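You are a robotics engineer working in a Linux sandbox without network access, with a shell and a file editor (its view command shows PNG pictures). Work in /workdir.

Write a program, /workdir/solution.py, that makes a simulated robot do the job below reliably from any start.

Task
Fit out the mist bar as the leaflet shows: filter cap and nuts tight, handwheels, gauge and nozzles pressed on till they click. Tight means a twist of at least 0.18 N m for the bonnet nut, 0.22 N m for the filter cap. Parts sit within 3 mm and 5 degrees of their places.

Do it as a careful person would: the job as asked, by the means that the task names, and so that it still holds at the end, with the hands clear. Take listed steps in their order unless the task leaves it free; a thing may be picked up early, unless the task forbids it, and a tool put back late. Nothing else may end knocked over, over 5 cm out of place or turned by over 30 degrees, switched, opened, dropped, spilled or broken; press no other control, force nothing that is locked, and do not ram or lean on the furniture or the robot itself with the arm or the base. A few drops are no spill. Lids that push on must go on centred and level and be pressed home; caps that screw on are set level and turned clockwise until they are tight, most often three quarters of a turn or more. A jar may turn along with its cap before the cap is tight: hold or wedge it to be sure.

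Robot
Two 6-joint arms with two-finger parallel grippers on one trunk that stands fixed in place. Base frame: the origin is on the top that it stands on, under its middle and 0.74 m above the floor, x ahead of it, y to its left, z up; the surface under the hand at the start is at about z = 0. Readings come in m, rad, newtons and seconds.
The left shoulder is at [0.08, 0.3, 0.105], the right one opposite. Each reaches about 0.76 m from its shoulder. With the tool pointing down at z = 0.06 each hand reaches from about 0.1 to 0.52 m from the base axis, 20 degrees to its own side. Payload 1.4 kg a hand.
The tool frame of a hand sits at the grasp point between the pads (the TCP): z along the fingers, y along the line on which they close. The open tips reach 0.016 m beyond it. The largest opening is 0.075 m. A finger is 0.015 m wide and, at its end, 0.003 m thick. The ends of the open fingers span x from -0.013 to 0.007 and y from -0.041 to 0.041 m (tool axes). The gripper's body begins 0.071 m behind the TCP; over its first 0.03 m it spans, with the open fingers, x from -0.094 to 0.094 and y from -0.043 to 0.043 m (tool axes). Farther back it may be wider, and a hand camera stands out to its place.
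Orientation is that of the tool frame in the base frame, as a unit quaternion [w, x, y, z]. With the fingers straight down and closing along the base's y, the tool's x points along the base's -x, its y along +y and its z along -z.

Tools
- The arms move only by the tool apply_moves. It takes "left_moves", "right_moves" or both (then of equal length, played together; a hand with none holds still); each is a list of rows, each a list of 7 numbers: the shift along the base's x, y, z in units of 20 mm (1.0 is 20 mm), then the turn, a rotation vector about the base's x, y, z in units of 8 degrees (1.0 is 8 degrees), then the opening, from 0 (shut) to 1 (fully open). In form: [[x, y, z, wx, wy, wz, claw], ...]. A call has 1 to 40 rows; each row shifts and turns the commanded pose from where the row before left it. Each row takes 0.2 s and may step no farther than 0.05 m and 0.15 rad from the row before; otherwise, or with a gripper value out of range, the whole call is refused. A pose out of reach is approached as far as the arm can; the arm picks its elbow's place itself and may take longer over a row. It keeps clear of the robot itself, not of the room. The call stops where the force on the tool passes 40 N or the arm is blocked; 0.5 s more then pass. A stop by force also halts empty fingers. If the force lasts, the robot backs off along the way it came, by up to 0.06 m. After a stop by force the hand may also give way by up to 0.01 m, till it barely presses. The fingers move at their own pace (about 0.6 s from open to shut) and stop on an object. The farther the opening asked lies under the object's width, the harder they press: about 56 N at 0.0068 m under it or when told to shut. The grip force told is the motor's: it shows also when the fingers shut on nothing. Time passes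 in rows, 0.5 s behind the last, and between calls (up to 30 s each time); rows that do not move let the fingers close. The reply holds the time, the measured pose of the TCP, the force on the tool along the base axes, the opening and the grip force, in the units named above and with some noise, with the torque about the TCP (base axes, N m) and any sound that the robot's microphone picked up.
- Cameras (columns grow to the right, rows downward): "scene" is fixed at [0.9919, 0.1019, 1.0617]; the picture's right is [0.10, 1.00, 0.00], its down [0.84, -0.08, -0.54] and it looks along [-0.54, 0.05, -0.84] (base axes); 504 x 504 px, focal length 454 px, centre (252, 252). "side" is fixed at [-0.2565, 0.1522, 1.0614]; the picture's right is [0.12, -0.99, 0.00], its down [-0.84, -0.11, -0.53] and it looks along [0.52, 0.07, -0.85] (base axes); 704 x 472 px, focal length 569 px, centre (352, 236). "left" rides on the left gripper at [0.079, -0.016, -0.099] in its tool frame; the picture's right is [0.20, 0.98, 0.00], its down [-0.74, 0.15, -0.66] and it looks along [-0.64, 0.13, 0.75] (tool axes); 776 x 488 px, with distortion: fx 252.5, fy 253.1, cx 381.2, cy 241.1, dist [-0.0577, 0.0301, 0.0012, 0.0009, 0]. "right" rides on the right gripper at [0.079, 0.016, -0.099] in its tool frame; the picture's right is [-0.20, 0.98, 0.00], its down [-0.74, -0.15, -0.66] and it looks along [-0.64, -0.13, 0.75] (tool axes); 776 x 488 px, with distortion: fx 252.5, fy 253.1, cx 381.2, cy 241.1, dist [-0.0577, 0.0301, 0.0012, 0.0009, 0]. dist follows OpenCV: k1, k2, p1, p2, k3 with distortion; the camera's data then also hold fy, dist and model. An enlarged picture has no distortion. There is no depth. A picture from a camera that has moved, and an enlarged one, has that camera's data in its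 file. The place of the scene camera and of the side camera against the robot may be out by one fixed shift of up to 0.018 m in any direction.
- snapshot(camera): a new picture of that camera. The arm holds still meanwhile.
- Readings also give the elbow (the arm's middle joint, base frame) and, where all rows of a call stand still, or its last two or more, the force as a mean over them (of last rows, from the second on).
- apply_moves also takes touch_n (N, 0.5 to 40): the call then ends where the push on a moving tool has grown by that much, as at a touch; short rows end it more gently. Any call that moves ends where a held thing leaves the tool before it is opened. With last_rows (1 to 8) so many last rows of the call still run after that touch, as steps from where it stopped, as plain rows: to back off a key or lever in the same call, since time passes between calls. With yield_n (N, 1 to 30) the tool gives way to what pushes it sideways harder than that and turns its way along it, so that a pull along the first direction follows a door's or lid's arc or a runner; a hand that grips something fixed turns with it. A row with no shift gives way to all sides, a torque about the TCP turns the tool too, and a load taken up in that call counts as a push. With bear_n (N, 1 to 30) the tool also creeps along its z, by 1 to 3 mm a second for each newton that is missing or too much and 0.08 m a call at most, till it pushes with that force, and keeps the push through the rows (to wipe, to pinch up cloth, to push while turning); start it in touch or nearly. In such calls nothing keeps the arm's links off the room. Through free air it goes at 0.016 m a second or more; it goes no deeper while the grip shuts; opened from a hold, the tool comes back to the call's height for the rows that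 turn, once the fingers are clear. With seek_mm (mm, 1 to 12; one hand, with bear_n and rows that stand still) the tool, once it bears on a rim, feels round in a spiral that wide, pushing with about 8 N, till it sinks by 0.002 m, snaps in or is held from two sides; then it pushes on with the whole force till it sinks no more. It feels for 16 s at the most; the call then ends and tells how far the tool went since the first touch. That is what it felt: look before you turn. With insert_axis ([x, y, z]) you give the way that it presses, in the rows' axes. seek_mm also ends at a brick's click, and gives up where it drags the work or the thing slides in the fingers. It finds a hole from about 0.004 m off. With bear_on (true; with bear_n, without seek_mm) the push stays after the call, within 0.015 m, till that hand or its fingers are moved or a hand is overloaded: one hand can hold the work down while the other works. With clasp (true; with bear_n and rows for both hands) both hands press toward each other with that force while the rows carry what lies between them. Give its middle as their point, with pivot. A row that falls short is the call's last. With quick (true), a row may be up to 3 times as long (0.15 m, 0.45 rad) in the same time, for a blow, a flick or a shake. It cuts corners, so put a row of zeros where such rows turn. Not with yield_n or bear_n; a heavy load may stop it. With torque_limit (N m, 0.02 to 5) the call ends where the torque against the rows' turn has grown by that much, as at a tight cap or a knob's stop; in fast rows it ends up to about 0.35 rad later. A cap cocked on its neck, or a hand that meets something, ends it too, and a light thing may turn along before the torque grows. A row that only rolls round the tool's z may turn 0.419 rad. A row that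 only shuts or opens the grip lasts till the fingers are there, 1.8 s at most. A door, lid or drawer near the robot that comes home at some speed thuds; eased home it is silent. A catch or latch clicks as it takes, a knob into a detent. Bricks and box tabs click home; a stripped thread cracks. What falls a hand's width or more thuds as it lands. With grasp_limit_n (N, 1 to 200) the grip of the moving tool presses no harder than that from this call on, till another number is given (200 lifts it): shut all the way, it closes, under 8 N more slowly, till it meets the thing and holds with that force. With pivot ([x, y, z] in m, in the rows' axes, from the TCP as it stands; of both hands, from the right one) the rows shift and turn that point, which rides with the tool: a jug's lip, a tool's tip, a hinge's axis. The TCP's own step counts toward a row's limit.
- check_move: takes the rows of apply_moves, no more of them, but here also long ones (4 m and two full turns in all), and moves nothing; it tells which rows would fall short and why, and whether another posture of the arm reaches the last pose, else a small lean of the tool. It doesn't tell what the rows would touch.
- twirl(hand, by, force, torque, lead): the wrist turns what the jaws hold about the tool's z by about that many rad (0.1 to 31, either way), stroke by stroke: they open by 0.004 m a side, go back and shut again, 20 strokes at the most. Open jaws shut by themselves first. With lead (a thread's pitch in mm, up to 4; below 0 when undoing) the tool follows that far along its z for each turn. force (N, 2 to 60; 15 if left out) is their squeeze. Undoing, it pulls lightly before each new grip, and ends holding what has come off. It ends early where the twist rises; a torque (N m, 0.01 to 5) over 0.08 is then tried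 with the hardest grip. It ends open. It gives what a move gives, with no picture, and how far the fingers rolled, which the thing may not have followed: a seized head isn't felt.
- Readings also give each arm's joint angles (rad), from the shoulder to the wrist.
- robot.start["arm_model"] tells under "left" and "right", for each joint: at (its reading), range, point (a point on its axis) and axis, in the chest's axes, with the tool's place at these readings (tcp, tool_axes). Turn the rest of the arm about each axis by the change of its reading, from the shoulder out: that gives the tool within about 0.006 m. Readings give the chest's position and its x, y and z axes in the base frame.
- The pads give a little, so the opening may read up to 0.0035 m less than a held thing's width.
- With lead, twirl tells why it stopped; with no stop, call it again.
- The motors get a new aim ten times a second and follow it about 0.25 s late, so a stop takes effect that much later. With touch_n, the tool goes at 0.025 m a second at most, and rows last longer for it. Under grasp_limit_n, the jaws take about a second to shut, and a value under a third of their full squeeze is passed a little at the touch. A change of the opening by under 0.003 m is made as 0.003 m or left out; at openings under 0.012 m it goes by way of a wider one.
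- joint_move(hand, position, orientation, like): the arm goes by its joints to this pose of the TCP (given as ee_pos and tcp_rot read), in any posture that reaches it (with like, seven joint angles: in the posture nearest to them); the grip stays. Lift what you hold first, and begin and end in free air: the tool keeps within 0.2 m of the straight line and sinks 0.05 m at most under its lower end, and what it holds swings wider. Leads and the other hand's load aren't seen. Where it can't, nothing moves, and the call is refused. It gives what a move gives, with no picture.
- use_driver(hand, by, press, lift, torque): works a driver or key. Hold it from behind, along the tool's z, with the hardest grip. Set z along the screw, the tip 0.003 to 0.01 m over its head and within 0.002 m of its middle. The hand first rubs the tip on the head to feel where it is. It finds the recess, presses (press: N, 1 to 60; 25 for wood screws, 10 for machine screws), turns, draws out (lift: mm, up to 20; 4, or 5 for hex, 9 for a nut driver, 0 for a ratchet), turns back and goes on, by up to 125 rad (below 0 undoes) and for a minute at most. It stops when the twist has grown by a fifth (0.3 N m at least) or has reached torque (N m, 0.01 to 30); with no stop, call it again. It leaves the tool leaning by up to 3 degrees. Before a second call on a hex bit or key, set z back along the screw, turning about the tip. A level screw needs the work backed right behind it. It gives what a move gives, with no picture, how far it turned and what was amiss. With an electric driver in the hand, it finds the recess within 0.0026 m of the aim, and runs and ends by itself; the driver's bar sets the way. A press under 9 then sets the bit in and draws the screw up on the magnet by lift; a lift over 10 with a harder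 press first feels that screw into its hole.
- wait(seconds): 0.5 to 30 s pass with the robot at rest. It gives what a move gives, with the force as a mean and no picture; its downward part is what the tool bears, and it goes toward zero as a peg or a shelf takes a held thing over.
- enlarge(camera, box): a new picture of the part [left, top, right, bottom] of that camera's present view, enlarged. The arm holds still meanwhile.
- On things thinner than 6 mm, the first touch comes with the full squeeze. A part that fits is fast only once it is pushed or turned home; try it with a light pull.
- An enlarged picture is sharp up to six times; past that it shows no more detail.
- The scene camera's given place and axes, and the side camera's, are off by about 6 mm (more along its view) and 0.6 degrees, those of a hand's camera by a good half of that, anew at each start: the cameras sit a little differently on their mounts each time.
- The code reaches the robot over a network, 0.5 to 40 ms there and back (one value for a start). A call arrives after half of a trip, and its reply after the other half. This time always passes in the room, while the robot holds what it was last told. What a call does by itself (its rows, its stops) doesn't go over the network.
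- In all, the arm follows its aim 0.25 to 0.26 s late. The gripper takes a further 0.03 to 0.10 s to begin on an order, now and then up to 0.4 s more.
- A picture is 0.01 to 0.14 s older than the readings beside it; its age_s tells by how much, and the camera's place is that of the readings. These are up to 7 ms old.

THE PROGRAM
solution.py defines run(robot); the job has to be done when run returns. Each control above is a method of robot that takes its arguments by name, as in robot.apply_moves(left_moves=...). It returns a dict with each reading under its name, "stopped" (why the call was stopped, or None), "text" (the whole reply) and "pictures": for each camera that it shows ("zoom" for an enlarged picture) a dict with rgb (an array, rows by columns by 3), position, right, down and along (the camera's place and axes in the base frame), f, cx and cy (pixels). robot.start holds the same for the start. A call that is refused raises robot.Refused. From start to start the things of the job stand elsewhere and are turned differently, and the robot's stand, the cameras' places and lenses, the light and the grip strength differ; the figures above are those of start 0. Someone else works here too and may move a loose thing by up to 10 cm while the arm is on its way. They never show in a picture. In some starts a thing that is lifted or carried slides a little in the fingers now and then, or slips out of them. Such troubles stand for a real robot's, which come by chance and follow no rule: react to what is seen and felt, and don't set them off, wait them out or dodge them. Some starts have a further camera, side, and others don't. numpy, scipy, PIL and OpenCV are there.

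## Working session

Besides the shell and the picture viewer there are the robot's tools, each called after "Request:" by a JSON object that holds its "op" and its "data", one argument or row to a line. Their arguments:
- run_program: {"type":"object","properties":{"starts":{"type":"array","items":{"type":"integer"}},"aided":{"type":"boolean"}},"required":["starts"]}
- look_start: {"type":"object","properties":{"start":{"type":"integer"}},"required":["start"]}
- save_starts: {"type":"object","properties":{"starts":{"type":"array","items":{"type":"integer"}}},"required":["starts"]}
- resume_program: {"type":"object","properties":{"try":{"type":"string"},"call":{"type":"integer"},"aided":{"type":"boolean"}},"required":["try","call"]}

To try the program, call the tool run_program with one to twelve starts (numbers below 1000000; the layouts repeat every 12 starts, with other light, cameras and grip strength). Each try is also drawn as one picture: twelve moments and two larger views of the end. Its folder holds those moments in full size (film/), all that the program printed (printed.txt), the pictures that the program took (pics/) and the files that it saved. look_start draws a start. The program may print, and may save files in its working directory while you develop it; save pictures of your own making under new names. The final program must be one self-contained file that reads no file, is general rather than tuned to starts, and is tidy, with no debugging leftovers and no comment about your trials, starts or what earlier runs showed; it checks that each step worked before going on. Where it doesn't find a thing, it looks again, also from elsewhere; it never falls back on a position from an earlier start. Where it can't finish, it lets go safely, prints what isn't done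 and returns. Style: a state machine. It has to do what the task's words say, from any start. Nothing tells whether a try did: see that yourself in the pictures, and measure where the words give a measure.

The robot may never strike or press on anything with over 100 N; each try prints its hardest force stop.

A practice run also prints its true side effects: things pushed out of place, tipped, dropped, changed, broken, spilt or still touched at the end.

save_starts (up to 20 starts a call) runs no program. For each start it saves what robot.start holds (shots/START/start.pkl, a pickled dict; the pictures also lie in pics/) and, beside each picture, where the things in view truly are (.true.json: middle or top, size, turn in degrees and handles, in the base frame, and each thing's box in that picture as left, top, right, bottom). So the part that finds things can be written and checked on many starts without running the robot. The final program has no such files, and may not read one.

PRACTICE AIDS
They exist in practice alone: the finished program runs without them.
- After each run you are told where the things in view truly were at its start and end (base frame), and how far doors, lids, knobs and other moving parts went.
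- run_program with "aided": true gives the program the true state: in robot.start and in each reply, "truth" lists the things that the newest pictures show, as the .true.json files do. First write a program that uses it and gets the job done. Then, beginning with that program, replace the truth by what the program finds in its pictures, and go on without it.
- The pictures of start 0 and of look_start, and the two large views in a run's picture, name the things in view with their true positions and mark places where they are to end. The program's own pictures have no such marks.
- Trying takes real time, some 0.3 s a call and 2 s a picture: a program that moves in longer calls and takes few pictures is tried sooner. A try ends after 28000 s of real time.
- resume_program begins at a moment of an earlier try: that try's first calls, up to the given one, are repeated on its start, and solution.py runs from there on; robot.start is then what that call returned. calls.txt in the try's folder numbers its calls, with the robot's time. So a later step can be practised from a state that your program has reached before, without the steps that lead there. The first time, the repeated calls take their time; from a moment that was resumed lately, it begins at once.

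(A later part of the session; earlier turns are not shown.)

View /workdir/v/m.png

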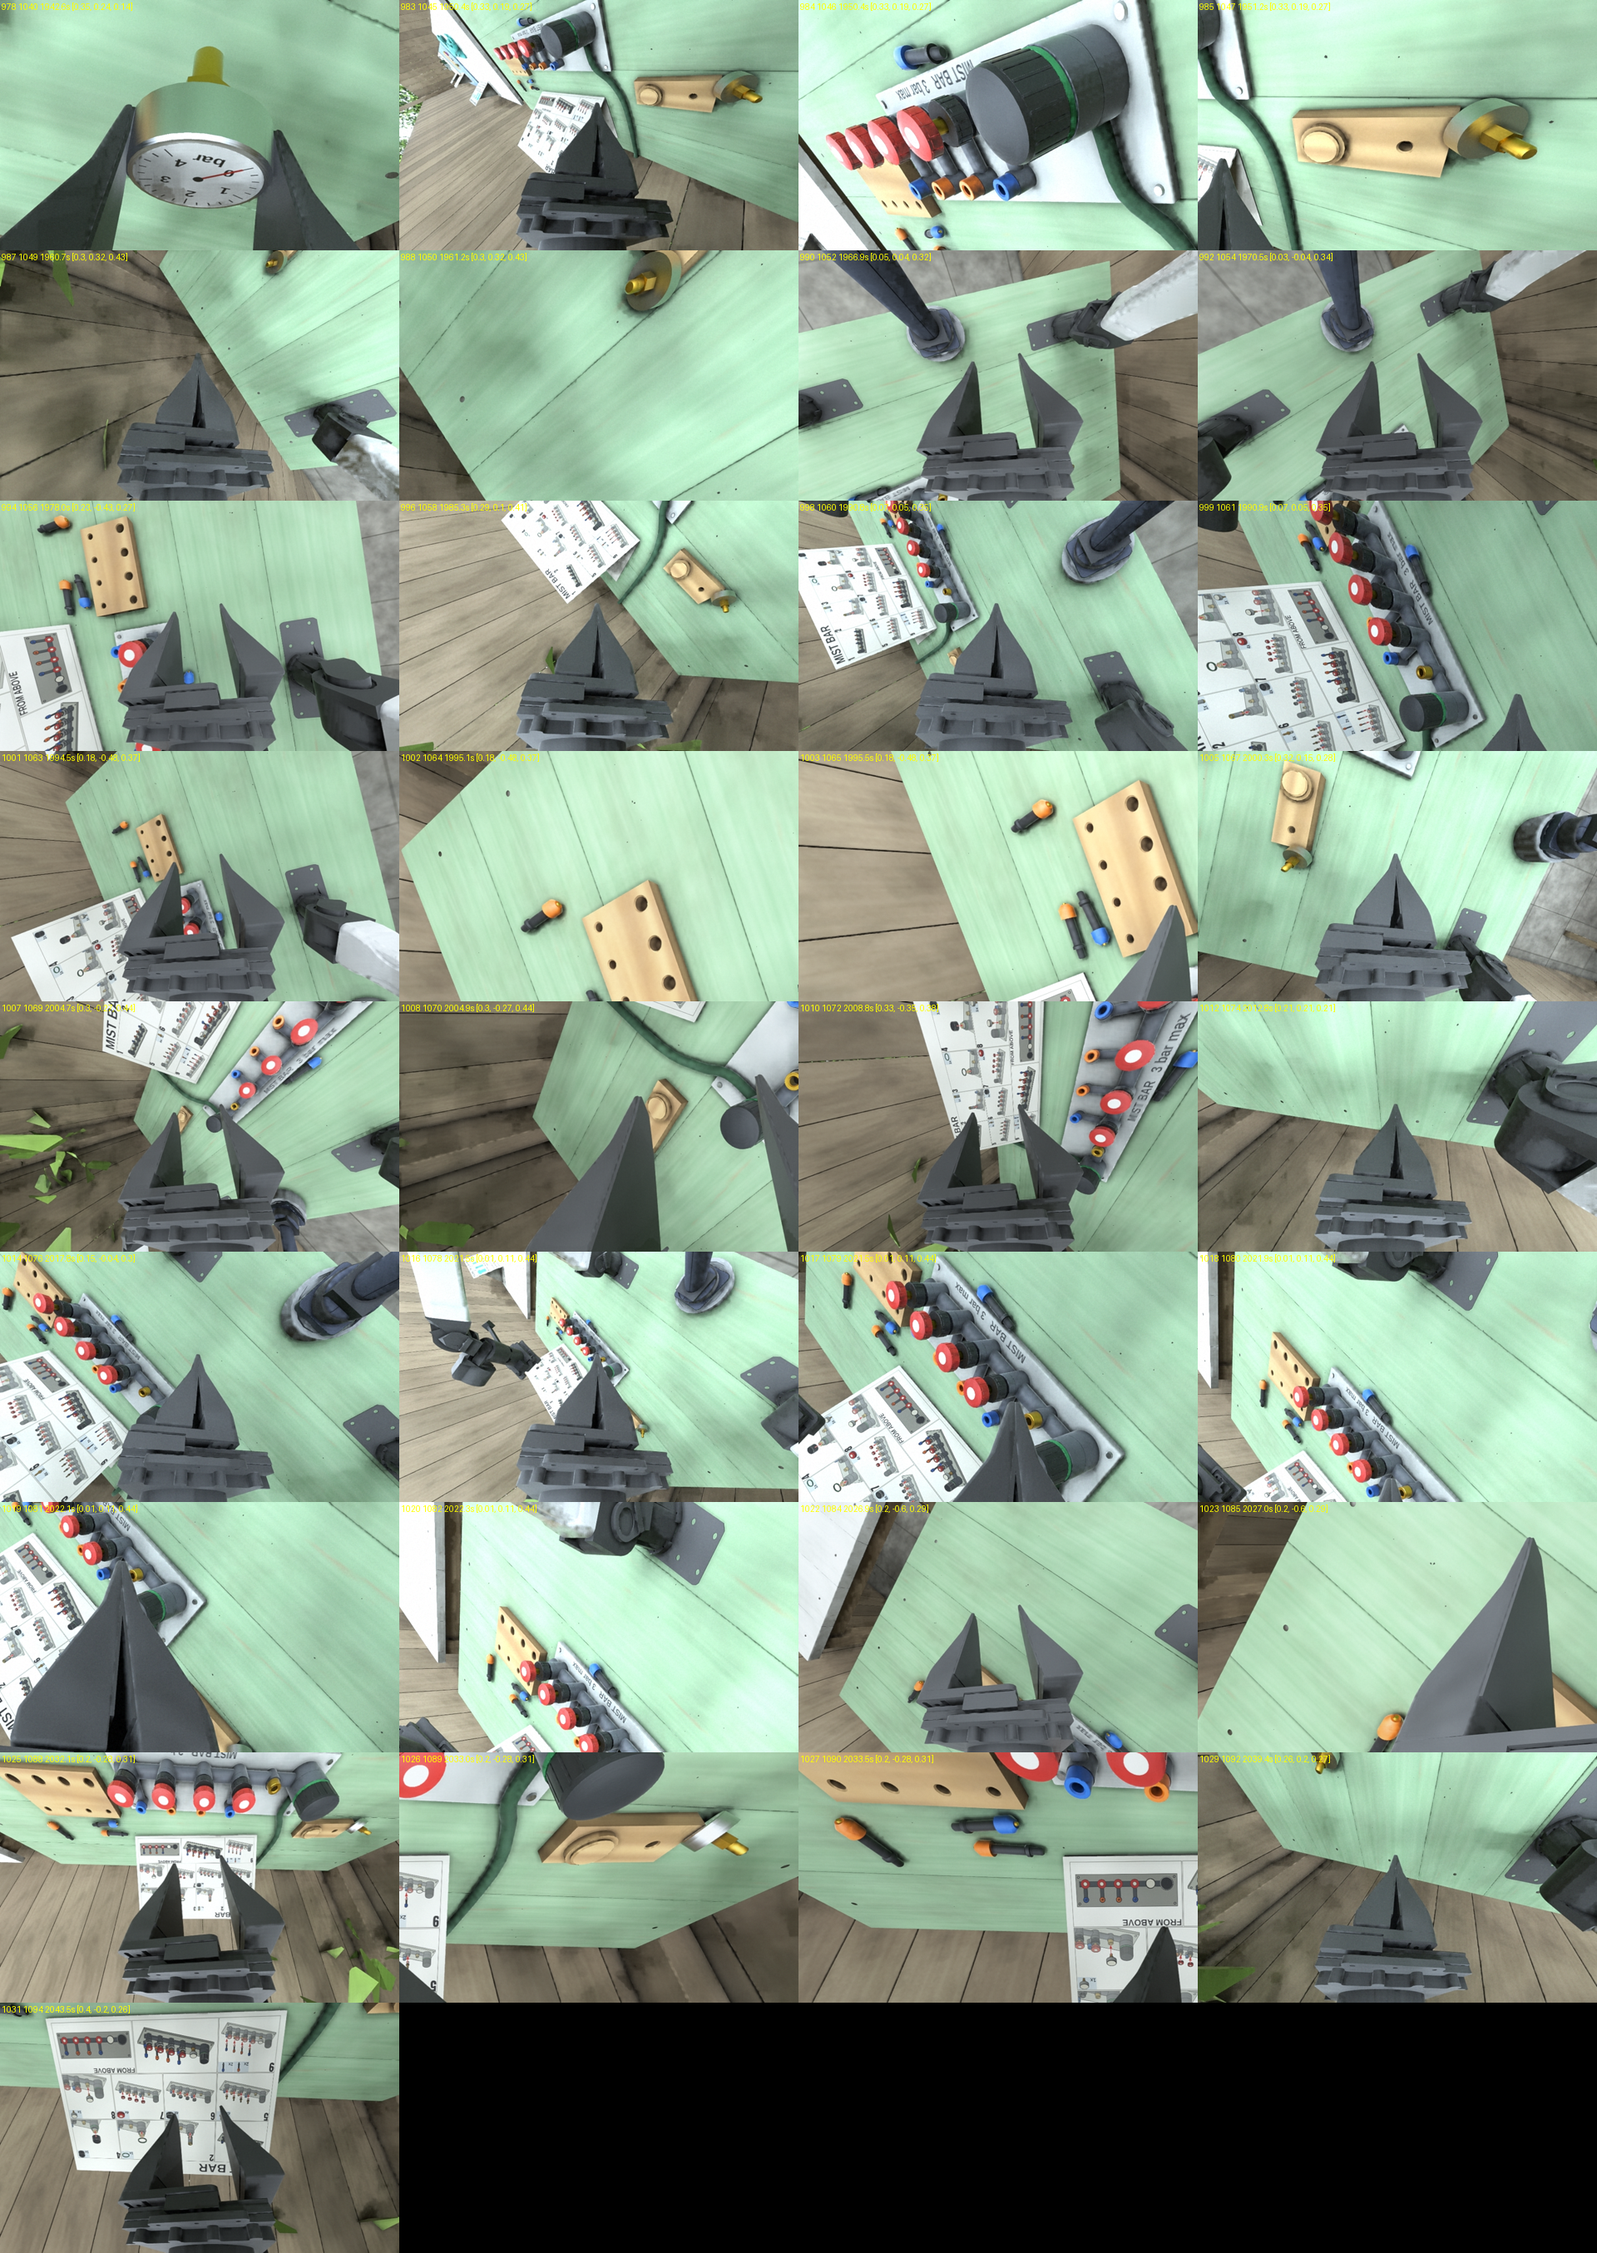

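```bash
cd /workdir; sed -n 1,451p src/h_find.py
```

```text
# ---------------------------------------------------------------- what is where

CELLS = np.array(list(itertools.product(np.arange(-0.6, 0.72, 0.025), np.arange(-0.37, 0.31, 0.025), [0.01])))
NECK = STEPS[1][0]
ON_NECK = np.array([NECK.pose] + [
    NECK.pose @ frame(rot_z(spin * DEG)) @ frame(rot_y(tilt * DEG), np.array([aside, 0, height]) * MM)
    for spin, tilt, aside, height in itertools.product(range(0, 360, 20), range(0, 37, 9), (0, 3, 7), range(0, 29, 4))
    if height > 0.4 * tilt and aside < 0.3 * height])


class Thing:
    """A loose thing, where it was last seen, and how far off that may be."""

    def __init__(self, kind, pose, sightings=0):
        self.kind, self.solids, self.pose = kind, kind.solids, pose
        self.blur, self.sightings, self.absences = 0.01, sightings, 0
        self.level = self.middle[2]

    @property
    def middle(self):
        return carry(self.pose, self.kind.middle)

    @property
    def lying(self):
        return abs(self.pose[2, 2]) < 0.7

    @property
    def askew(self):
        return angle_between(self.righted()[:3, 2], self.pose[:3, 2]) > 2.5 * DEG

    def righted(self):
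        """Its pose, tilted about its middle to the nearest of the ways in which it rests on a level top."""
        axis = self.pose[:3, 2]
        rest = min(self.kind.rests, key=lambda rest: abs(rest[2, 2] - axis[2]))
        turn = turn_onto(axis, np.r_[axis[:2] / (norm(axis[:2]) + 1e-9) * rest[0, 2], rest[2, 2]])
        return frame(turn, self.middle) @ shifted(self.pose, -self.middle)


class Scene:
    """The arms, the bar with what has been fitted to it, and the loose things."""

    def __init__(self, robot):
        self.calibration = Calibration()
        self.arms = [Arm(robot, side, self.calibration) for side in SIDES]
        self.loose, self.fitted, self.astray = [], [], set()
        self.unseen = np.ones(len(CELLS))
        self.floor = 0.1

    @property
    def bar(self):
        return self.calibration.bar()

    def all_of(self, kind):
        return [thing for thing in self.loose if thing.kind is kind]

    def spare(self, kind):
        """How many more of a kind are known than there should be."""
        return sum(thing.kind is kind for thing in self.loose + self.fitted) - kind.count

    def other(self, arm):
        return self.arms[arm is self.arms[0]]

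    def look(self, arm, points=None, margin=0.01, closest=6, slip=None):
        """A picture from a hand. `slip` is how far the arm's readings are known to be off in this posture."""
        view = arm.look(points, margin, closest)
        view.other_joints = self.other(arm).joints
        if slip is not None:
            view.pose, view.slip = inverse(slip) @ view.pose, slip
        return view

    def robot_in(self, view):
        """The robot's own bodies as they stood when a picture was taken."""
        arm, other = view.arm, self.other(view.arm)
        tool = view.pose @ inverse(arm.camera_in_tool())
        bodies = [Body(fingers(view.gap) + PALM, tool), Body(STAND, np.eye(4))]
        for side, joints in ((arm.side, arm.true(view.reading)), (other.side, view.other_joints)):
            links = link_poses(side, joints)
            bodies += [Body(ARM_FOOT, frame(None, shoulder(side) * [1, 1, 0]))] + [Body(solids, links[i]) for i, solids in LIMBS]
        bodies.append(Body(fingers(OPEN) + PALM + WRIST, links[-1]))
        return bodies + ([Body(arm.held.solids, tool @ arm.held.in_tool)] if arm.held else [])

    def fixed(self, bar):
        return [Body(BAR + HOSE + WALL, bar)] + [Body(thing.solids, bar @ thing.pose) for thing in self.fitted]

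    def see_fingers(self, view):
        """Learns the camera's mount from the fingers in a picture."""
        def seen(state):
            return view.pose @ inverse(view.arm.camera_in_tool(state))

        def guess(pose, reach):
            line, doubt = unit(pose[:3, 3] - view.pose[:3, 3]), doubt_about(view.pose, pose, 4 * MM, 6 * MM)
            fits = [Fit(view, Body(solids, shifted(pose, line * by * reach)), palm, doubt, reach) for by in (0, -0.35, 0.35, -0.7, 0.7)]
            return max(fits, key=lambda fit: fit.match).pose

        solids, palm = fingers(view.gap), [Body(PALM, seen(None))]
        return self.calibration.learn(view, solids, seen, palm, doubt_of(0.3 * MM, 0.25 * DEG), guess, 0.56)

    def spot_bar(self, views):
        """Finds the bar by its row of coloured sockets."""
        best, found = 0.0, None
        for view in views:
            backdrop = Backdrop(view, self.robot_in(view))
            blue, orange = ([view.on_level(pixel, 0.045)[0] for pixel, _, _ in backdrop.spots(HUES.index(hue), 2.5 * MM)]
                            for hue in ("blue", "orange"))
            for a, b, end in itertools.product(blue, orange, (0, 3)):
                if abs(norm(a - b) - 0.07) < 0.018:
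                    along = (b - a) * (1 if end == 0 else -1)
                    pose = frame(rot_z(math.atan2(along[1], along[0])), a * [1, 1, 0]) @ inverse(at_mm(*NOZZLES_AT[end][0]))
                    pose = backdrop.slide(BAR_SKIN, pose, 0.015, 5 * DEG, (0.07, 0.03, 0))
                    (gain,), (agree,), (seen,) = backdrop.rate(BAR_SKIN, pose[None])
                    if agree > 0.3 and seen > 0.5 and gain * agree > best:
                        best, found = gain * agree, pose
        if found is not None:
            self.calibration.state[:3] = *found[:2, 3], math.atan2(found[1, 0], found[0, 0])
        return found is not None

    def spot_leaflet(self, views):
        """Looks for the leaflet behind the bar, where all views show a white sheet."""
        backdrops, eyes = [Backdrop(view, self.robot_in(view) + self.fixed(self.bar)) for view in views], [[view.pose[:3, 3]] for view in views]
        place, steps = np.array([0.05, 0.19, 0]), np.array(list(itertools.product(range(-3, 4), range(-2, 3), range(-2, 3))))
        for size in (1, 0.5, 0.2, 0.08):
            places = place + size * steps * [0.05, 0.025, 5 * DEG]
            poses = self.bar @ frames(turns(2, places[:, 2]), places * [1, 1, 0])
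            _, agree, seen = np.swapaxes([backdrop.rate(LEAFLET.skin, poses) for backdrop in backdrops], 0, 1)
            far = np.linalg.norm(eyes - (poses @ np.r_[LEAFLET.middle, 1])[:, :3], axis=-1)
            best = np.argmax((agree * seen * (far.mean(1, keepdims=True) / far) ** 2).sum(0))
            place = places[best]
        if (agree * seen)[:, best].sum() > 0.65 * max(seen[:, best].sum(), 2):
            self.admit(Thing(LEAFLET, poses[best], 1))

    def see_bar(self, view):
        """Learns from the bar in a picture, and shifts the view so that it agrees with the bar's pose."""
        def seen(state):
            return view.pose @ inverse(view.arm.camera(view.reading, state)) @ self.calibration.bar(state)

        def guess(pose, reach):
            return pose if reach < 6 * MM else Backdrop(view, others).slide(BAR_SKIN, pose, 3 * reach, 4 * DEG, (0.05, 0.03, 0))

        view.pose = view.arm.camera(view.reading)
        others = self.robot_in(view) + self.fixed(self.bar)[1:] + [Body(HOSE, self.bar)] + self.loose
        noise = doubt_about(view.pose, self.bar, 0.5 * MM, 0.17 * DEG) + doubt_of(0.3 * MM, 0.08 * DEG)
        fit = self.calibration.learn(view, BAR, seen, others, noise, guess)
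        view.pose = view.arm.camera(view.reading) if fit is None else self.bar @ inverse(fit.pose) @ view.pose
        view.slip = view.arm.camera(view.reading) @ inverse(view.pose)
        slopes = self.calibration.slopes(seen)[3:]
        view.waver = 0.002 + (fit is None) * 0.002 + math.sqrt(np.trace(slopes @ self.calibration.doubt @ slopes.T))
        return fit

    def gap_to_props(self, kind, pose):
        """How far a part is from the bar and the other things on which it may lean."""
        props = [Body(BAR + HOSE, self.bar)] + [thing for thing in self.loose if thing.kind in FIXTURES]
        return clearance(placed(pose, part_balls(kind)), [obstacle for prop in props for obstacle in obstacles_of(prop)])

    def measure(self, view, thing, others, sag=0.0):
        """Fits a resting thing to a view: as lying level or, where it may lean on something and that fits better, as tilted.
        Unless the camera's height is in doubt by some sag, it is slid along the line of sight to what it rests on."""
        kind, sight = thing.kind, thing.middle - view.pose[:3, 3]
        down, reach = (not sag) * sight / max(-sight[2], 0.5 * norm(sight)), 2 * MM + 3 * norm(sight) / view.f
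        if kind in FIXTURES:
            doubt = doubt_of([0.01, 0.01, MM], np.array([0.3, 0.3, 6]) * DEG)
        else:
            doubt = doubt_of([5 * MM, 5 * MM, sag or MM], np.array([0.4, 0.4, 10 if thing.lying else 0.4]) * DEG)
        level = shifted(thing.righted(), (-UP if sag else down) * (thing.middle[2] - thing.level))
        fit = Fit(view, Body(thing.solids, level), others, doubt, reach, thing.righted())
        fit.pose = shifted(fit.pose, down * (carry(fit.pose, kind.middle)[2] - thing.level))
        if kind in PARTS and (thing.askew or thing.lying and self.gap_to_props(kind, thing.pose) < 3 * MM + sag):
            leaning = Fit(view, thing, others, doubt_of(np.array([5, 5, 4]) * MM, np.array([8, 8, 10]) * DEG), reach)
            if leaning.match > fit.match + 0.07:
                fit, lowest = leaning, carry(leaning.pose, kind.skin.points)[:, 2].min()
                fit.pose = shifted(fit.pose, down * lowest * (lowest < 9 * MM))
        sound = fit.match > 0.4 and fit.points > 6
        if sound:
            thing.pose, thing.blur = fit.pose, blur_at(view, thing)
        return fit.match * sound

    def find_again(self, view, thing):
        """Measures a thing from near, about where it is expected, level or else propped up, and tells whether it is there.
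        What it seems to lie too high or too low is put down to the arm, and the view is shifted by that."""
        kind, before = thing.kind, thing.pose
        others = self.robot_in(view) + self.fixed(self.bar) + self.beside(thing)
        backdrop, best, middle = Backdrop(view, others), (0.8, before, thing.blur), frame(None, thing.middle)
        turn = 6 * DEG * thing.lying

        def guesses():
            yield before, 1.45
            yield backdrop.slide(kind.skin, before, 0.012, turn, kind.middle), 1.35
            for tilt in (0.3 * DEG, 12 * DEG):
                for pose in backdrop.likely(kind.skin, before, doubt_about(middle, before, [0.01, 0.01, 0.005], [tilt, tilt, turn + tilt])):
                    yield pose, 1.25
            yield backdrop.slide(kind.skin, before, 0.035, 2 * turn, kind.middle), 0

        for thing.pose, enough in guesses():
            match = self.measure(view, thing, others, 4 * MM) and self.measure(view, thing, others, 4 * MM)
            _, (agree,), (seen,) = backdrop.rate(kind.skin, thing.pose[None])
            note('again', kind.name, enough, match, agree, (thing.pose - before)[:3, 3] * 1e3)  #D
            credible = seen > 0.3 and (match or abs(thing.middle[2] - middle[2, 3]) < MM and not (kind is GAUGE and before[2, 2] > 0.7))
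            score = (max(match, 0.15) + agree - 0.2 * thing.askew * (not thing.lying)) * bool(credible)
            best = max(best, (score, thing.pose, thing.blur), key=lambda found: found[0])
            if best[0] > enough:
                break
        found, thing.pose, thing.blur = best[0] > 0.8, *best[1:]
        lowest = carry(thing.pose, kind.skin.points)[:, 2].min()
        rise = np.clip(-lowest * (lowest < 9 * MM) if thing.askew else thing.level - thing.middle[2], -0.012, 0.012) * UP
        thing.pose, view.pose, view.slip = shifted(thing.pose, rise), shifted(view.pose, rise), view.slip @ frame(None, -rise)
        thing.sightings += found
        return found

    def miss(self, place, reach=0.13):
        """Notes that something may lie unseen near a place."""
        self.unseen[np.linalg.norm(carry(self.bar, CELLS)[:, :2] - place[:2], axis=1) < reach] = 4

    def see_seat(self, view, seat):
        """Shifts a view so that it agrees with the post of a seat and with what stands on it. Tells whether that worked."""
        def here(pose):
            return norm(pose[:2, 3] - seat.pose[:2, 3]) < 5 * MM and pose[2, 2] > 0.9

        solids = [solid for solid in BAR if isinstance(solid, Lathe) and here(solid.pose)]
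        others = [Body([solid for solid in BAR + HOSE + WALL if solid not in solids], self.bar)] + self.robot_in(view) + self.loose
        others += [Body(thing.solids, self.bar @ thing.pose) for thing in self.fitted if not here(thing.pose)]
        solids += [thing.solids[0].moved(thing.pose) for thing in self.fitted if here(thing.pose)]
        mouth = self.bar @ shifted(seat.pose, (seat.entry - seat.home) * UP)
        fit = Fit(view, Body(solids, self.bar), others, doubt_about(mouth, self.bar, 1.2 * MM, 0.3 * DEG), 4 * MM)
        note('seat', round(fit.match, 2), round(fit.points), (carry(inverse(mouth) @ fit.pose @ inverse(self.bar), mouth[:3, 3])) * 1e3)  #D
        shot(view, 'seat', [Body(solids, fit.pose)], others)  #D
        if fit.match > 0.35 and fit.points > 15:
            view.pose = self.bar @ inverse(fit.pose) @ view.pose
            view.slip = view.arm.camera(view.reading) @ inverse(view.pose)
        return fit.match > 0.35 and fit.points > 15

    def see_held(self, view, slant):
        """Fits the held part, which may be out of line with the pads by about a slant, to a view. Tells whether that worked,
        or else whether its hues plainly show it to be where it was."""
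        arm, held = view.arm, view.arm.held
        tool = view.pose @ inverse(arm.camera_in_tool())
        others = self.robot_in(view)[:-1] + self.fixed(self.bar) + self.loose
        pose, pinch = tool @ held.in_tool, tool @ frame(None, (0, 0, 0.009))
        fits = [Fit(view, Body(held.solids, pose), others, doubt_about(pinch, pose, np.array([1.5, 0.5, 1.5]) * MM, np.array([1, 4, 1]) * DEG), 3 * MM)]
        plain = False
        if fits[0].match < 0.6:
            backdrop, doubt = Backdrop(view, others), doubt_about(pinch, pose, np.array([6, 0.7, 6]) * MM, [slant, 14 * DEG, slant])
            fits += [Fit(view, Body(held.solids, pose), others, doubt, 4 * MM, guess) for guess in backdrop.likely(held.kind.skin, pose, doubt)]
            agrees = backdrop.rate(held.kind.skin, np.array([fit.pose for fit in fits] + [pose]))[1]
            for fit, agree in zip(fits, agrees):
                fit.match *= agrees.max() < 0.75 or agree > agrees.max() - 0.15
            plain = agrees[-1] > 0.9
        fit = max(fits, key=lambda fit: (fit.match + 0.1 * (fit is fits[0])) * fit.points ** 0.3)
        note('held', fits.index(fit) + 1, round(fit.match, 2), round(fit.points), step_between(held.in_tool, inverse(tool) @ fit.pose) * 1e3, plain)  #D
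        shot(view, 'held', [Body(held.solids, fit.pose)], others)  #D
        sound = fit.match > 0.45 and fit.points > 15
        if sound:
            apart = step_between(fits[0].pose, fit.pose)
            held.in_tool = inverse(tool) @ (fit if apart @ fit.knowledge @ apart > 15 ** 2 else fits[0]).pose
        return sound or plain

    def see_fitted(self, view, thing):
        """Measures a part that has been let go on its seat. Tells whether it is there."""
        others = self.robot_in(view) + self.fixed(self.bar)
        fits = []
        for pose, tilt in ((shifted(thing.pose, higher * MM * UP), 1 + higher / 2) for higher in (0, 6, 14)):
            fits.append(Fit(view, Body(thing.solids, pose), others, doubt_of(np.array([0.8, 0.8, 4]) * MM, tilt * DEG), 4 * MM))
            note('fitted', tilt, fits[-1].match, fits[-1].points, step_between(thing.pose, fits[-1].pose) * 1e3)  #D
            if fits[-1].match > 0.7:
                break
        fit = max(fits, key=lambda fit: fit.match * fit.points ** 0.3)
        shot(view, 'fitted', [Body(thing.solids, fit.pose)], others)  #D
        if fit.match > 0.45 and fit.points > 12:
            thing.pose = fit.pose
        return thing.pose is fit.pose

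    def see_on_neck(self, view, ring):
        """Measures the ring on the neck, be it down, cocked or perched on the screen. Tells whether it is there."""
        others = self.robot_in(view) + self.fixed(self.bar)
        backdrop, poses, found = Backdrop(view, others), self.bar @ ON_NECK, []
        doubt = doubt_of(np.array([1.5, 1.5, 2]) * MM, np.array([5, 5, 0.1]) * DEG)
        for pose in poses[np.argsort(-backdrop.rate(RING.skin, poses)[0])[:4]]:
            fit = Fit(view, Body(RING.solids, backdrop.likely(RING.skin, pose, doubt)[0]), others, doubt, 2 * MM)
            (gain,), (agree,), (seen,) = backdrop.rate(RING.skin, fit.pose[None])
            note('neck', round(fit.match, 2), round(fit.points), 'gain', gain / backdrop.area(RING.skin, fit.pose), agree, seen, (fit.pose - poses[0])[:3, 3] * 1e3, fit.pose[:2, 2] / DEG)  #D
            if fit.match > 0.3 and fit.points > 12 and agree > 0.3:
                found.append((gain * (1 + fit.match), fit.pose))
        if found:
            ring.pose = max(found, key=lambda pair: pair[0])[1]
            shot(view, 'fitted', [Body(RING.solids, ring.pose)], others)  #D
        return bool(found)

    def notice(self, view, groups=(FIXTURES, PARTS), sure=None):
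        """Follows up the known loose things in a picture, but for one that is sure, and looks for new ones."""
        fixed = self.robot_in(view) + self.fixed(self.bar)
        backdrop = Backdrop(view, fixed)
        for kinds in groups:
            known = [thing for thing in self.loose if thing.kind in kinds]
            for thing in sorted(known, key=lambda thing: norm(thing.middle - view.pose[:3, 3])):
                if thing is sure or self.follow_up(backdrop, thing, fixed):
                    backdrop.add(thing, thing.kind)
                else:
                    self.loose.remove(thing)
                    self.miss(thing.middle, 0.13 * (thing.sightings > 1))
            for hue in dict.fromkeys(kind.hue for kind in kinds):
                self.discover(backdrop, hue, [kind for kind in kinds if hue in self.marks(kind)], fixed)
        for twins in itertools.combinations(list(self.loose), 2):
            if twins[0].kind is twins[1].kind and norm(twins[0].middle - twins[1].middle) < 8 * MM and set(twins) <= set(self.loose):
                self.loose.remove(twins[twins[1] is not sure])
        for rack, ring in itertools.product(self.all_of(SMALL_RACK), self.all_of(RING)):
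            if carry(inverse(rack.pose), ring.middle)[0] < 0 and ring.pose[2, 3] > 0.9 * PEG_STEP:
                rack.pose = rack.pose @ frame(rot_z(math.pi))
        if PARTS in groups:
            self.cover(backdrop)

    def cover(self, backdrop):
        """Notes which places of the table a picture has shown."""
        view, cells = backdrop.view, carry(self.bar, CELLS)
        sight = sight_of(view, cells, view.zoom)
        pixels = np.where(sight[:, None] > 0, view.project(cells)[0], 0).astype(int) // backdrop.GRAIN
        bare = backdrop.paint[pixels[:, 1], pixels[:, 0]] == PAINT["table"]
        near = np.linalg.norm(cells - view.pose[:3, 3], axis=1) < backdrop.far[pixels[:, 1], pixels[:, 0]] + 0.03
        self.unseen *= 1 - sight * np.where(bare, 0.9, np.where(near, 0.7, 0.15))
        view.open_cells = (sight > 0) & bare

    def beside(self, thing):
        return [other for other in self.loose if other is not thing and norm(other.middle - thing.middle) < other.kind.reach + thing.kind.reach + 0.08]

    def follow_up(self, backdrop, thing, fixed):
        """Tells whether a thing may still be where it was, and takes its pose from this picture if that is the better one."""
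        view, kind = backdrop.view, thing.kind
        blur = blur_at(view, thing)
        _, (agree,), (seen,) = backdrop.rate(kind.skin, thing.pose[None])
        if seen < 0.45 or blur > 0.008:
            return True
        pose = thing.pose
        if agree < 0.8:
            pose = backdrop.slide(kind.skin, pose, 1.5 * (thing.blur + blur), 5 * DEG * (thing.lying or kind in FIXTURES), kind.middle)
            agree = backdrop.rate(kind.skin, pose[None])[1][0]
        if agree < (0.6 if kind in FIXTURES else 0.25):
            proven = thing.sightings > 1
            return seen < 0.7 or blur > max((2.5 - proven) * thing.blur, 0.004) or proven and agree > (0.2 if kind in FIXTURES else -0.1)
        thing.sightings += 1
        if blur < 1.1 * thing.blur and seen > 0.6:
            before, thing.pose = thing.pose, pose
            if not self.measure(view, thing, fixed + self.beside(thing)):
                thing.pose = before
        return True

    def marks(self, kind):
        """The hues by which a kind is spotted. A gauge that has fallen over may show only its brass stem."""
        return [kind.hue] + [CARTRIDGE.hue] * (kind is GAUGE and kind in self.astray)

    def discover(self, backdrop, hue, kinds, fixed):
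        """Tries some kinds on each spot of a hue that nothing known explains."""
        view, tried = backdrop.view, []
        for _ in range(12):
            spots = [spot for spot in backdrop.spots(hue, 0.3 * min(kind.spot for kind in kinds))
                     if all(norm(spot[0] - pixel) > 4 for pixel in tried) and on_top(self.bar, spot[2])]
            if not spots:
                return
            pixel, size, place = max(spots, key=lambda spot: spot[1])
            tried.append(pixel)
            guesses = [self.guess(backdrop, kind, rest, level, hue, pixel) for kind in kinds if 0.3 < size / kind.spot < 7
                       for rest, level in self.ways_to_rest(kind, place)]
            for _, thing in sorted(filter(None, guesses), key=lambda guess: -guess[0])[:2]:
                if self.measure(view, thing, fixed + self.beside(thing)) and self.admit(thing):
                    backdrop.add(thing, thing.kind)
                    break

    def level_at(self, place):
        """The height of the table, the plate or the rack under a place."""
        tops = obstacles_of(Body(BAR[:1], self.bar)) + [obstacles_of(rack)[0] for rack in self.loose if rack.kind in RACKS]
        return max([2 * top.half[2] for top in tops if top.distance(np.array([[*place[:2], top.pose[2, 3]]]))[0] < 0], default=0.0)

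    def ways_to_rest(self, kind, place):
        """The rests and levels in which a kind is looked for near a place: the unusual ones only if one has gone astray."""
        ways = [(kind.rests[0], PEG_STEP * (kind is RING))]
        if kind in self.astray or kind in (BLUE, ORANGE):
            ways += [(rest, level) for rest in kind.rests for level in {0.0, self.level_at(place)}][kind is not RING:]
        return ways

    def admit(self, thing):
        """Takes in a new thing unless it would be inside another; of two that clash, one that is missing or seen better stays."""
        def depth_in(body):
            points = carry(thing.pose, thing.kind.skin.points[::3])
            return -min(obstacle.distance(points).min() for obstacle in obstacles_of(body))

        if max(map(depth_in, self.fixed(self.bar))) > 4 * MM + thing.blur:
            return False
        leaflets = [Body(EASEL, leaflet.pose) for leaflet in self.all_of(LEAFLET)]
        if thing.kind in PARTS and any(under(easel, thing.middle) for easel in leaflets):
            return False
        clashes = [other for other in self.beside(thing) if (other.kind in PARTS) == (thing.kind in PARTS) and (
            depth_in(other) > 3 * MM or norm(other.middle - thing.middle) < 0.7 * min(other.kind.reach, thing.kind.reach))]
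        rivals = [other for other in clashes if not self.spare(other.kind) > 0 > self.spare(thing.kind)]
        if any(other.blur * (1.2 if other.kind is thing.kind else 0.6) < thing.blur for other in rivals):
            return any(other.kind is thing.kind for other in clashes)
        self.loose = [other for other in self.loose if other not in clashes] + [thing]
        if thing.kind is LEAFLET:
            self.loose = [other for other in self.loose if other is thing or not under(Body(EASEL, thing.pose), other.middle)]
        return True

    def guess(self, backdrop, kind, rest, level, hue, pixel):
        """The pose in which a kind, resting in one way, best explains a spot, if that is a likely one."""
        view, skin = backdrop.view, kind.skin
        round_ = isinstance(kind, PartKind) and abs(rest[2, 2]) > 0.7
        poses = frames(turns(2, np.arange(0, 360, 360 if round_ else 15) * DEG), [0, 0, level]) @ rest
        keys = np.flatnonzero(LIKENESS[skin.paint, hue] > 0)
        keys = keys[np.linspace(0, len(keys) - 1, 60 if round_ else 16).astype(int)]
        points = skin.points[keys] @ np.swapaxes(poses[:, :3, :3], 1, 2) + poses[:, None, :3, 3]
        shifts = view.on_level(np.tile(pixel, (points[..., 0].size, 1)), points[..., 2].ravel()) - points.reshape(-1, 3)
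        poses = frames(np.eye(3), shifts) @ poses.repeat(len(keys), 0)
        pose = poses[np.argmax(backdrop.rate(skin, poses)[0])]
        pose = backdrop.slide(skin, pose, 0.3 * kind.reach, 0 if round_ else 8 * DEG, kind.middle)
        (gain,), (agree,), (seen,) = backdrop.rate(skin, pose[None])
        thing = Thing(kind, pose)
        if agree < 0.5 or seen < 0.55 or gain < 0.25 * backdrop.area(skin, pose) or blur_at(view, thing) > 0.008:
            return None
        if level not in (0, PEG_STEP) and abs(level - self.level_at(thing.middle)) > 2 * MM:
            return None
        return gain * agree * (1 if rest is kind.rests[0] else 0.85), thing


def from_edge(places):
    """How far places, given against the bar, lie inside the edges of the bench."""
    return np.minimum(places[..., :2] - BENCH[0], BENCH[1] - places[..., :2]).min(-1)


def on_top(bar, place):
    by_foot = min(clearance(np.r_[place, 0][None], foot_guard(side)) for side in SIDES) < 0.012
    return from_edge(carry(inverse(bar), place)) > 0 and place[2] < 0.03 and not by_foot


def under(body, place):
    return obstacles_of(body)[0].distance(place[None])[0] < 0


def blur_at(view, thing):
    """How far off a thing's place may be when it is taken from this view."""
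    toward = view.pose[:3, 3] - thing.middle
    return 0.4 * MM + norm(toward) * (0.5 * view.waver + 0.001 + 0.7 / view.f) / max(unit(toward)[2], 0.2) ** 0.7


def sight_of(view, cells, zoom=1.0):
    """How well (0 to 1) a view shows each of some places on the table."""
    pixels, depth = view.project(cells)
    toward = view.pose[:3, 3] - cells
    return (view.shows(pixels, 20) & (depth > 0.03)) * np.clip(toward[:, 2] / (toward ** 2).sum(1) * zoom ** 0.7 / 2.2, 0, 1) ** 2


def past_fingers(view, points):
    """Which points a whole picture from the hand shows above or beside the fingers."""
    pixels, depth = view.project(points)
    across, down = np.abs(pixels[:, 0] / view.width - 0.5), pixels[:, 1] / view.height
    return view.shows(pixels, 20) & (depth > 0.03) & ((down < 0.4) | (across > 0.3))
```

```bash
cd /workdir; cat src/c_models.py; sed -n 1195,1240p runs/063_start107/log.txt | cut -c1-220
```

```text
# ---------------------------------------------------------------- the things of the job (sizes in mm)

class Kind:
    """A kind of loose thing: its shape, how many there are, the hue by which it is spotted and half the width of
    that spot, and the poses in which it rests on a level top."""

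    def __init__(self, name, solids, count, hue, spot, rests, spacing):
        self.name, self.solids, self.count, self.rests = name, solids, count, rests
        self.hue, self.spot = HUES.index(hue), spot * MM
        self.skin = Skin(solids, spacing * MM)
        self.middle = (self.skin.points.min(0) + self.skin.points.max(0)) / 2
        self.reach = float(np.linalg.norm(self.skin.points - self.middle, axis=1).max())


class PartKind(Kind):
    """A turned part. `holds` are the round stretches (radius, from, to) by which it is gripped. Each of its `rests`, the
    usual one first, is the tilt of its axis and the height of its foot."""

    def __init__(self, name, outline, count, hue, spot, holds, rests):
        shape = Lathe(outline)
        self.radius, self.height = shape.rz.max(0)
        self.holds = np.array(holds) * MM
        rests = [frame(rot_y(tilt * DEG), (0, 0, height * MM)) for tilt, height in rests]
        super().__init__(name, [shape], count, hue, spot, rests, 1.6 + self.radius / MM / 6)


def nozzle(colour):
    outline = [(0, 0, "black"), (3.9, 0), (4.9, 1), (4.9, 14.6), (7.9, 14.6), (7.9, 18.5), (5.8, 21.2), (5.8, 59.6, colour), (10, 59.6),
               (10, 72.8), (5, 79), (2.1, 79, "brass"), (2.1, 80.4), (0, 80.4)]
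    return PartKind(colour + " nozzle", outline, 2, colour, 8, [(5.8, 22, 59), (10, 59.6, 72.8)], [(87.4, 7.3), (0, 0)])


SCREEN = PartKind("filter screen", [
    (0, 0, "yellow"), (15, 0), (15.4, 0.5), (15.4, 6.8), (14.6, 6.8, "mesh"), (14.6, 55.3, "yellow"), (15.4, 55.3), (15.4, 61.5),
    (15, 62), (11.3, 62, "brass bore"), (11.3, 55, "bore"), (11.3, 20), (0, 20)], 1, "yellow", 4, [(15.3, 0, 62)], [(0, 0), (90, 15.4)])
RING = PartKind("sealing ring", [
    (23.3, 0, "green side"), (27, 0), (27.5, 0.5), (27.5, 5.5, "green"), (27, 6), (23.3, 6, "green side"), (23.3, 0)],
    1, "green", 2.6, [], [(0, 0)])
CAP = PartKind("filter cap", [(22, 0, "black"), (27.2, 0), (27.2, 31), (26, 35.4, "black top"), (20.3, 38.4), (0, 38.4)],
               1, "dark", 22, [(27.2, 0, 31)], [(0, 0), (180, 38.4), (90, 27.2)])
CARTRIDGE = PartKind("cartridge", [
    (0, 0, "steel"), (7, 0), (8, 1), (8, 6.3, "rubber"), (8, 8.2, "steel"), (8, 18.2, "rubber"), (8, 20.1, "steel"), (8, 25.6, "brass"),
    (11.3, 25.6), (11.3, 28.7), (5.9, 28.7), (5.9, 56.7), (4.6, 58), (0, 58)], 4, "yellow", 7, [(5.9, 29, 57), (8, 1, 25)], [(0, 0), (82.6, 7.9)])
NUT = PartKind("bonnet nut", [(13, 0, "black"), (18.1, 0), (18.1, 15, "black top"), (17.1, 16), (6.6, 16, "black"), (6.6, 12), (13, 12), (13, 0)],
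               4, "dark", 10, [(18.1, 0, 15)], [(0, 0), (180, 16), (90, 18.1)])
WHEEL = PartKind("handwheel", [(6, 0, "red side"), (19, 0), (19, 12.7, "red"), (17.1, 15), (8, 15, "white"), (0, 15)],
                 4, "red", 7, [(19, 0, 12.7)], [(0, 0), (180, 15), (90, 19)])
GAUGE = PartKind("gauge", [
    (0, 0, "brass"), (3.8, 0), (4.8, 1), (4.8, 15.5), (7.4, 15.5), (7.4, 29.5, "chrome"), (20.8, 29.5), (20.8, 45.4),
    (18.4, 46.8, "white"), (0, 46.8)], 1, "white", 9, [(20.8, 29.5, 45.4)], [(0, 0), (180, 46.8), (61, 4), (90, 20.8)])
BLUE, ORANGE = nozzle("blue"), nozzle("orange")

FILTER_AT, GAUGE_AT = (-135, 0), (-67, 0)
VALVES_AT = [(70 * i, 0) for i in range(4)]
NOZZLES_AT = [((70 * i, 66), kind) for i, kind in enumerate((BLUE, ORANGE, ORANGE, BLUE))]


class Seat:
    """Where a part goes: its place on the bar, the heights of its foot at which it clears what stands there, enters
    and is home, and whether it is laid in, pressed or screwed."""

    def __init__(self, kind, at, over, entry, home, fixing):
        self.kind, self.pose, self.fixing = kind, at_mm(*at, home), fixing
        self.over, self.entry, self.home = over * MM, entry * MM, home * MM


STEPS = [[Seat(SCREEN, FILTER_AT, 85.7, 85.7, 40.2, "lay")], [Seat(RING, FILTER_AT, 102.5, 85.7, 66.2, "lay")],
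         [Seat(CAP, FILTER_AT, 102.5, 85.7, 72, "screw")], [Seat(CARTRIDGE, at, 65.7, 65.7, 40.5, "lay") for at in VALVES_AT],
         [Seat(NUT, at, 98.7, 86.7, 57, "screw") for at in VALVES_AT], [Seat(WHEEL, at, 98.7, 98.7, 88.8, "press") for at in VALVES_AT],
         [Seat(GAUGE, GAUGE_AT, 55.7, 55.7, 40.5, "press")], [Seat(kind, at, 49.7, 49.7, 35.3, "press") for at, kind in NOZZLES_AT]]


def post(at, body, shoulder_z, neck, top, bore, depth, paint="grey"):
    inner = "bore" if paint == "grey" else paint + " bore"
    return Lathe([(0, 11.3, "grey"), (body, 11.3), (body, shoulder_z - 0.6), (body - 0.6, shoulder_z), (neck, shoulder_z + 0.01, paint),
                  (neck, top - 0.6), (neck - 0.6, top), (bore + 1.3, top), (bore, top - 1.3, inner), (bore, top - depth),
                  (0, top - depth)], at_mm(*at))


BAR = [block((-179.5, 249.5), (-40, 94), (0, 11.3), "plate"), rod(11.3, (-135, 0, 23.8), (235, 0, 23.8), "grey"),
       post(FILTER_AT, 27.7, 66.2, 21.5, 85.7, 16.3, 45.5), post(GAUGE_AT, 12.7, 40.7, 11, 55.7, 5.3, 15.5, "brass"),
       *(post(at, 16.7, 52.2, 12.4, 65.7, 8.4, 25) for at in VALVES_AT),
       *(post(at, 11.7, 33.7, 11, 49.7, 5.3, 14.5, kind.name.split()[0]) for at, kind in NOZZLES_AT),
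       *(rod(7.3, (x, 10, 22), (x, 66, 22), "grey") for x, _ in VALVES_AT)]
HOSE = [rod(9, a, b, "hose") for a, b in itertools.pairwise(
    [(-135, 20, 23.5), (-137, 65, 22), (-152, 100, 16), (-196, 155, 9), (-215, 220, 9), (-222, 340, 9), (-222, 440, 9)])]
BENCH = np.array([(-650, -410), (730, 430)]) * MM
WALL = [block((-900, 1000), (480, 560), (0, 900), "unknown"), block((-900, -765), (-900, 560), (0, 900), "unknown")]
BAR_SKIN = Skin(BAR, 14 * MM)
SHEET = Hull(list(itertools.product((-208, 208), (0, 4), (0, 298))), "paper", frame(rot_x(-30.2 * DEG), (0, 0, 7 * MM)))
EASEL = [block((-214, 214), (10, 200), (-10, 100), "unknown")]
LEAFLET = Kind("leaflet", [SHEET], 1, "white", 25, [np.eye(4)], 18)
LEAFLET.skin.paint[:] = PAINT["white"]  # its drawings may be of any hue, but only the white tells where it is
BIG_RACK = Kind("big rack", [block((-94, 94), (-55, 55), (0, 24), "wood")], 1, "wood", 22, [np.eye(4)], 9)
PEG = Lathe([(0, 20, "wood side"), (25, 20), (25, 28), (18.8, 28), (18.8, 33, "wood"), (17.8, 34), (0, 34)], at_mm(30, 0))
SMALL_RACK = Kind("ring rack", [block((-70, 70), (-31, 31), (0, 20), "wood"), PEG], 1, "wood", 18, [np.eye(4)], 7)
RACKS, PEG_STEP = (BIG_RACK, SMALL_RACK), 28 * MM
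FIXTURES = (LEAFLET, *RACKS)
PARTS = (WHEEL, BLUE, ORANGE, SCREEN, CARTRIDGE, GAUGE, RING, CAP, NUT)

STAND = [rod(54, (0, 0, 0), (0, 0, 60), "unknown"), rod(40, (0, 0, 60), (0, 0, 110), "unknown"), rod(22, (0, 0, 100), (-325, 0, 1000), "unknown")]
ARM_FOOT = [block((-37, 37), (-101, 101), (0, 20), "unknown"), rod(40, (0, 0, 20), (0, 0, 105), "unknown")]
LIMBS = ((1, [rod(46, (0, 0, -35), (0, 0, 300), "unknown")]), (2, [rod(42, (-55, 0, -20), (-60, 0, 280), "unknown")]))
WRIST = [rod(60, (-35, 0, -260), (-35, 0, -70), "unknown"), rod(18, (0, 0, -115), (100, 0, -108), "unknown")]

FINGER_CUTS = ((14.2, 5.6, -6.5, -0.1, 2.9), (-12.6, 5.7, -29.6, 0.7, 7.7), (-56, 6.1, -66.9, 3.5, 25.6))
FINGERS = [(side, [(x, side * y, z) for z, front, back, inner, outer in FINGER_CUTS[k:k + 2] for x in (front, back) for y in (inner, outer)])
           for side in (1, -1) for k in (0, 1)]
PALM = [block((-97, 10), (-70, 70), (-95, -55), "unknown"), block((-97, 0), (-50, 50), (-150, -95), "unknown")]


def fingers(gap):
    return [Hull(corners, "finger", frame(None, (0, side * gap / 2, 0))) for side, corners in FINGERS]
1052 t2133 F 28 [-6. 2.6 -7.4 19. -8.2] [-6.1 8.4 -35. ] 
1053 t2136 F 32 [-10.4 5.2 -19.4 50.9 -22.6] [-4.7 6.8 -34.9] 
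1055 t2139 held 1 0.08 9 [-0.4 1.7 0.1 -18.9 -10.7 6.1] False
1055 t2139 seat 0.36 24 [-0.7 -2.7 0.3]
1055 t2139 sight [-8.3 7.5 -16.3 47.6 -14.6] 
1055 t2139 > release
1058 t2144 > inspect
1059 t2144 seat 0.53 56 [1.3 0.1 1.6]
1059 t2144 fitted 1 0.0399 5.1 [-0.8 -0.2 3.1 0.8 -8.9 0. ]
1059 t2144 fitted 4 0.0492 6.35 [-0. 0.1 3.9 -21.5 -49. 0.1]
1059 t2144 fitted 8 0.0616 7.77 [-0.2 0. 12.1 -88.3 -102.5 2.2]
1059 t2144 INSPECT handwheel felt False seen False [0. 0. 0.] [0. 0.] 
1059 t2144 > retake
1061 t2149 > lost
1061 t2149 LOST 0
1069 t2158 > choose
1069 t2158 no move for handwheel [array([329.938 , -74.0035,   7.5   ])]
1069 t2158 > search
1072 t2180 > choose
1072 t2180 MOVE handwheel [312.7 -68.8 18.8] left tilt -128 h [0. 0. 2.] skew 0 cost 19.5 table [265.7 173.7 19. ]
1072 t2180 > approach
1075 t2190 > aim
1076 t2190 again handwheel 1.45 0 0.245 [0. 0. 0.]
1076 t2190 again handwheel 1.35 0 0.36 [-2.2 0.7 0. ]
1076 t2190 again handwheel 1.25 0 0.396 [-0.3 -4.3 -2.1]
1076 t2190 again handwheel 1.25 0 0.4 [0.9 -8.3 -2.7]
1076 t2190 again handwheel 1.25 0 0.366 [-0.1 -7.2 -2.7]
1076 t2190 again handwheel 1.25 0 0.52 [-0.4 -10. -3.4]
1076 t2190 again handwheel 1.25 0 0.445 [0.2 -6.2 -2.7]
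1076 t2190 again handwheel 1.25 0 0.255 [-4.4 4.6 1.5]
1076 t2190 again handwheel 0 0 0.357 [-2.1 0. 0. ]
1076 t2190 > look_back
1076 t2190 NOT THERE
1080 t2194 > choose
1080 t2194 no move for handwheel [array([312.6072, -68.3767,  18.8   ])]
1080 t2194 > search
1083 t2201 > choose
1083 t2201 MOVE handwheel [312.7 -68.7 18.8] left tilt -128 h [0. 0. 2.] skew 0 cost 21.9 table [231.8 173.8 19. ]
1083 t2201 > approach
1087 t2210 > aim
1088 t2210 again handwheel 1.45 0 0.247 [0. 0. 0.]
1088 t2210 again handwheel 1.35 0 0.376 [-2.2 -1.5 0. ]
1088 t2210 again handwheel 1.25 0 0.464 [0.6 -7.9 -3. ]
1088 t2210 again handwheel 1.25 0 0.476 [0.7 -8.3 -2.3]
1088 t2210 again handwheel 1.25 0 0.479 [0.8 -9.1 -2.5]
1088 t2210 again handwheel 1.25 0 0.496 [-1.3 -6.1 -0. ]
```

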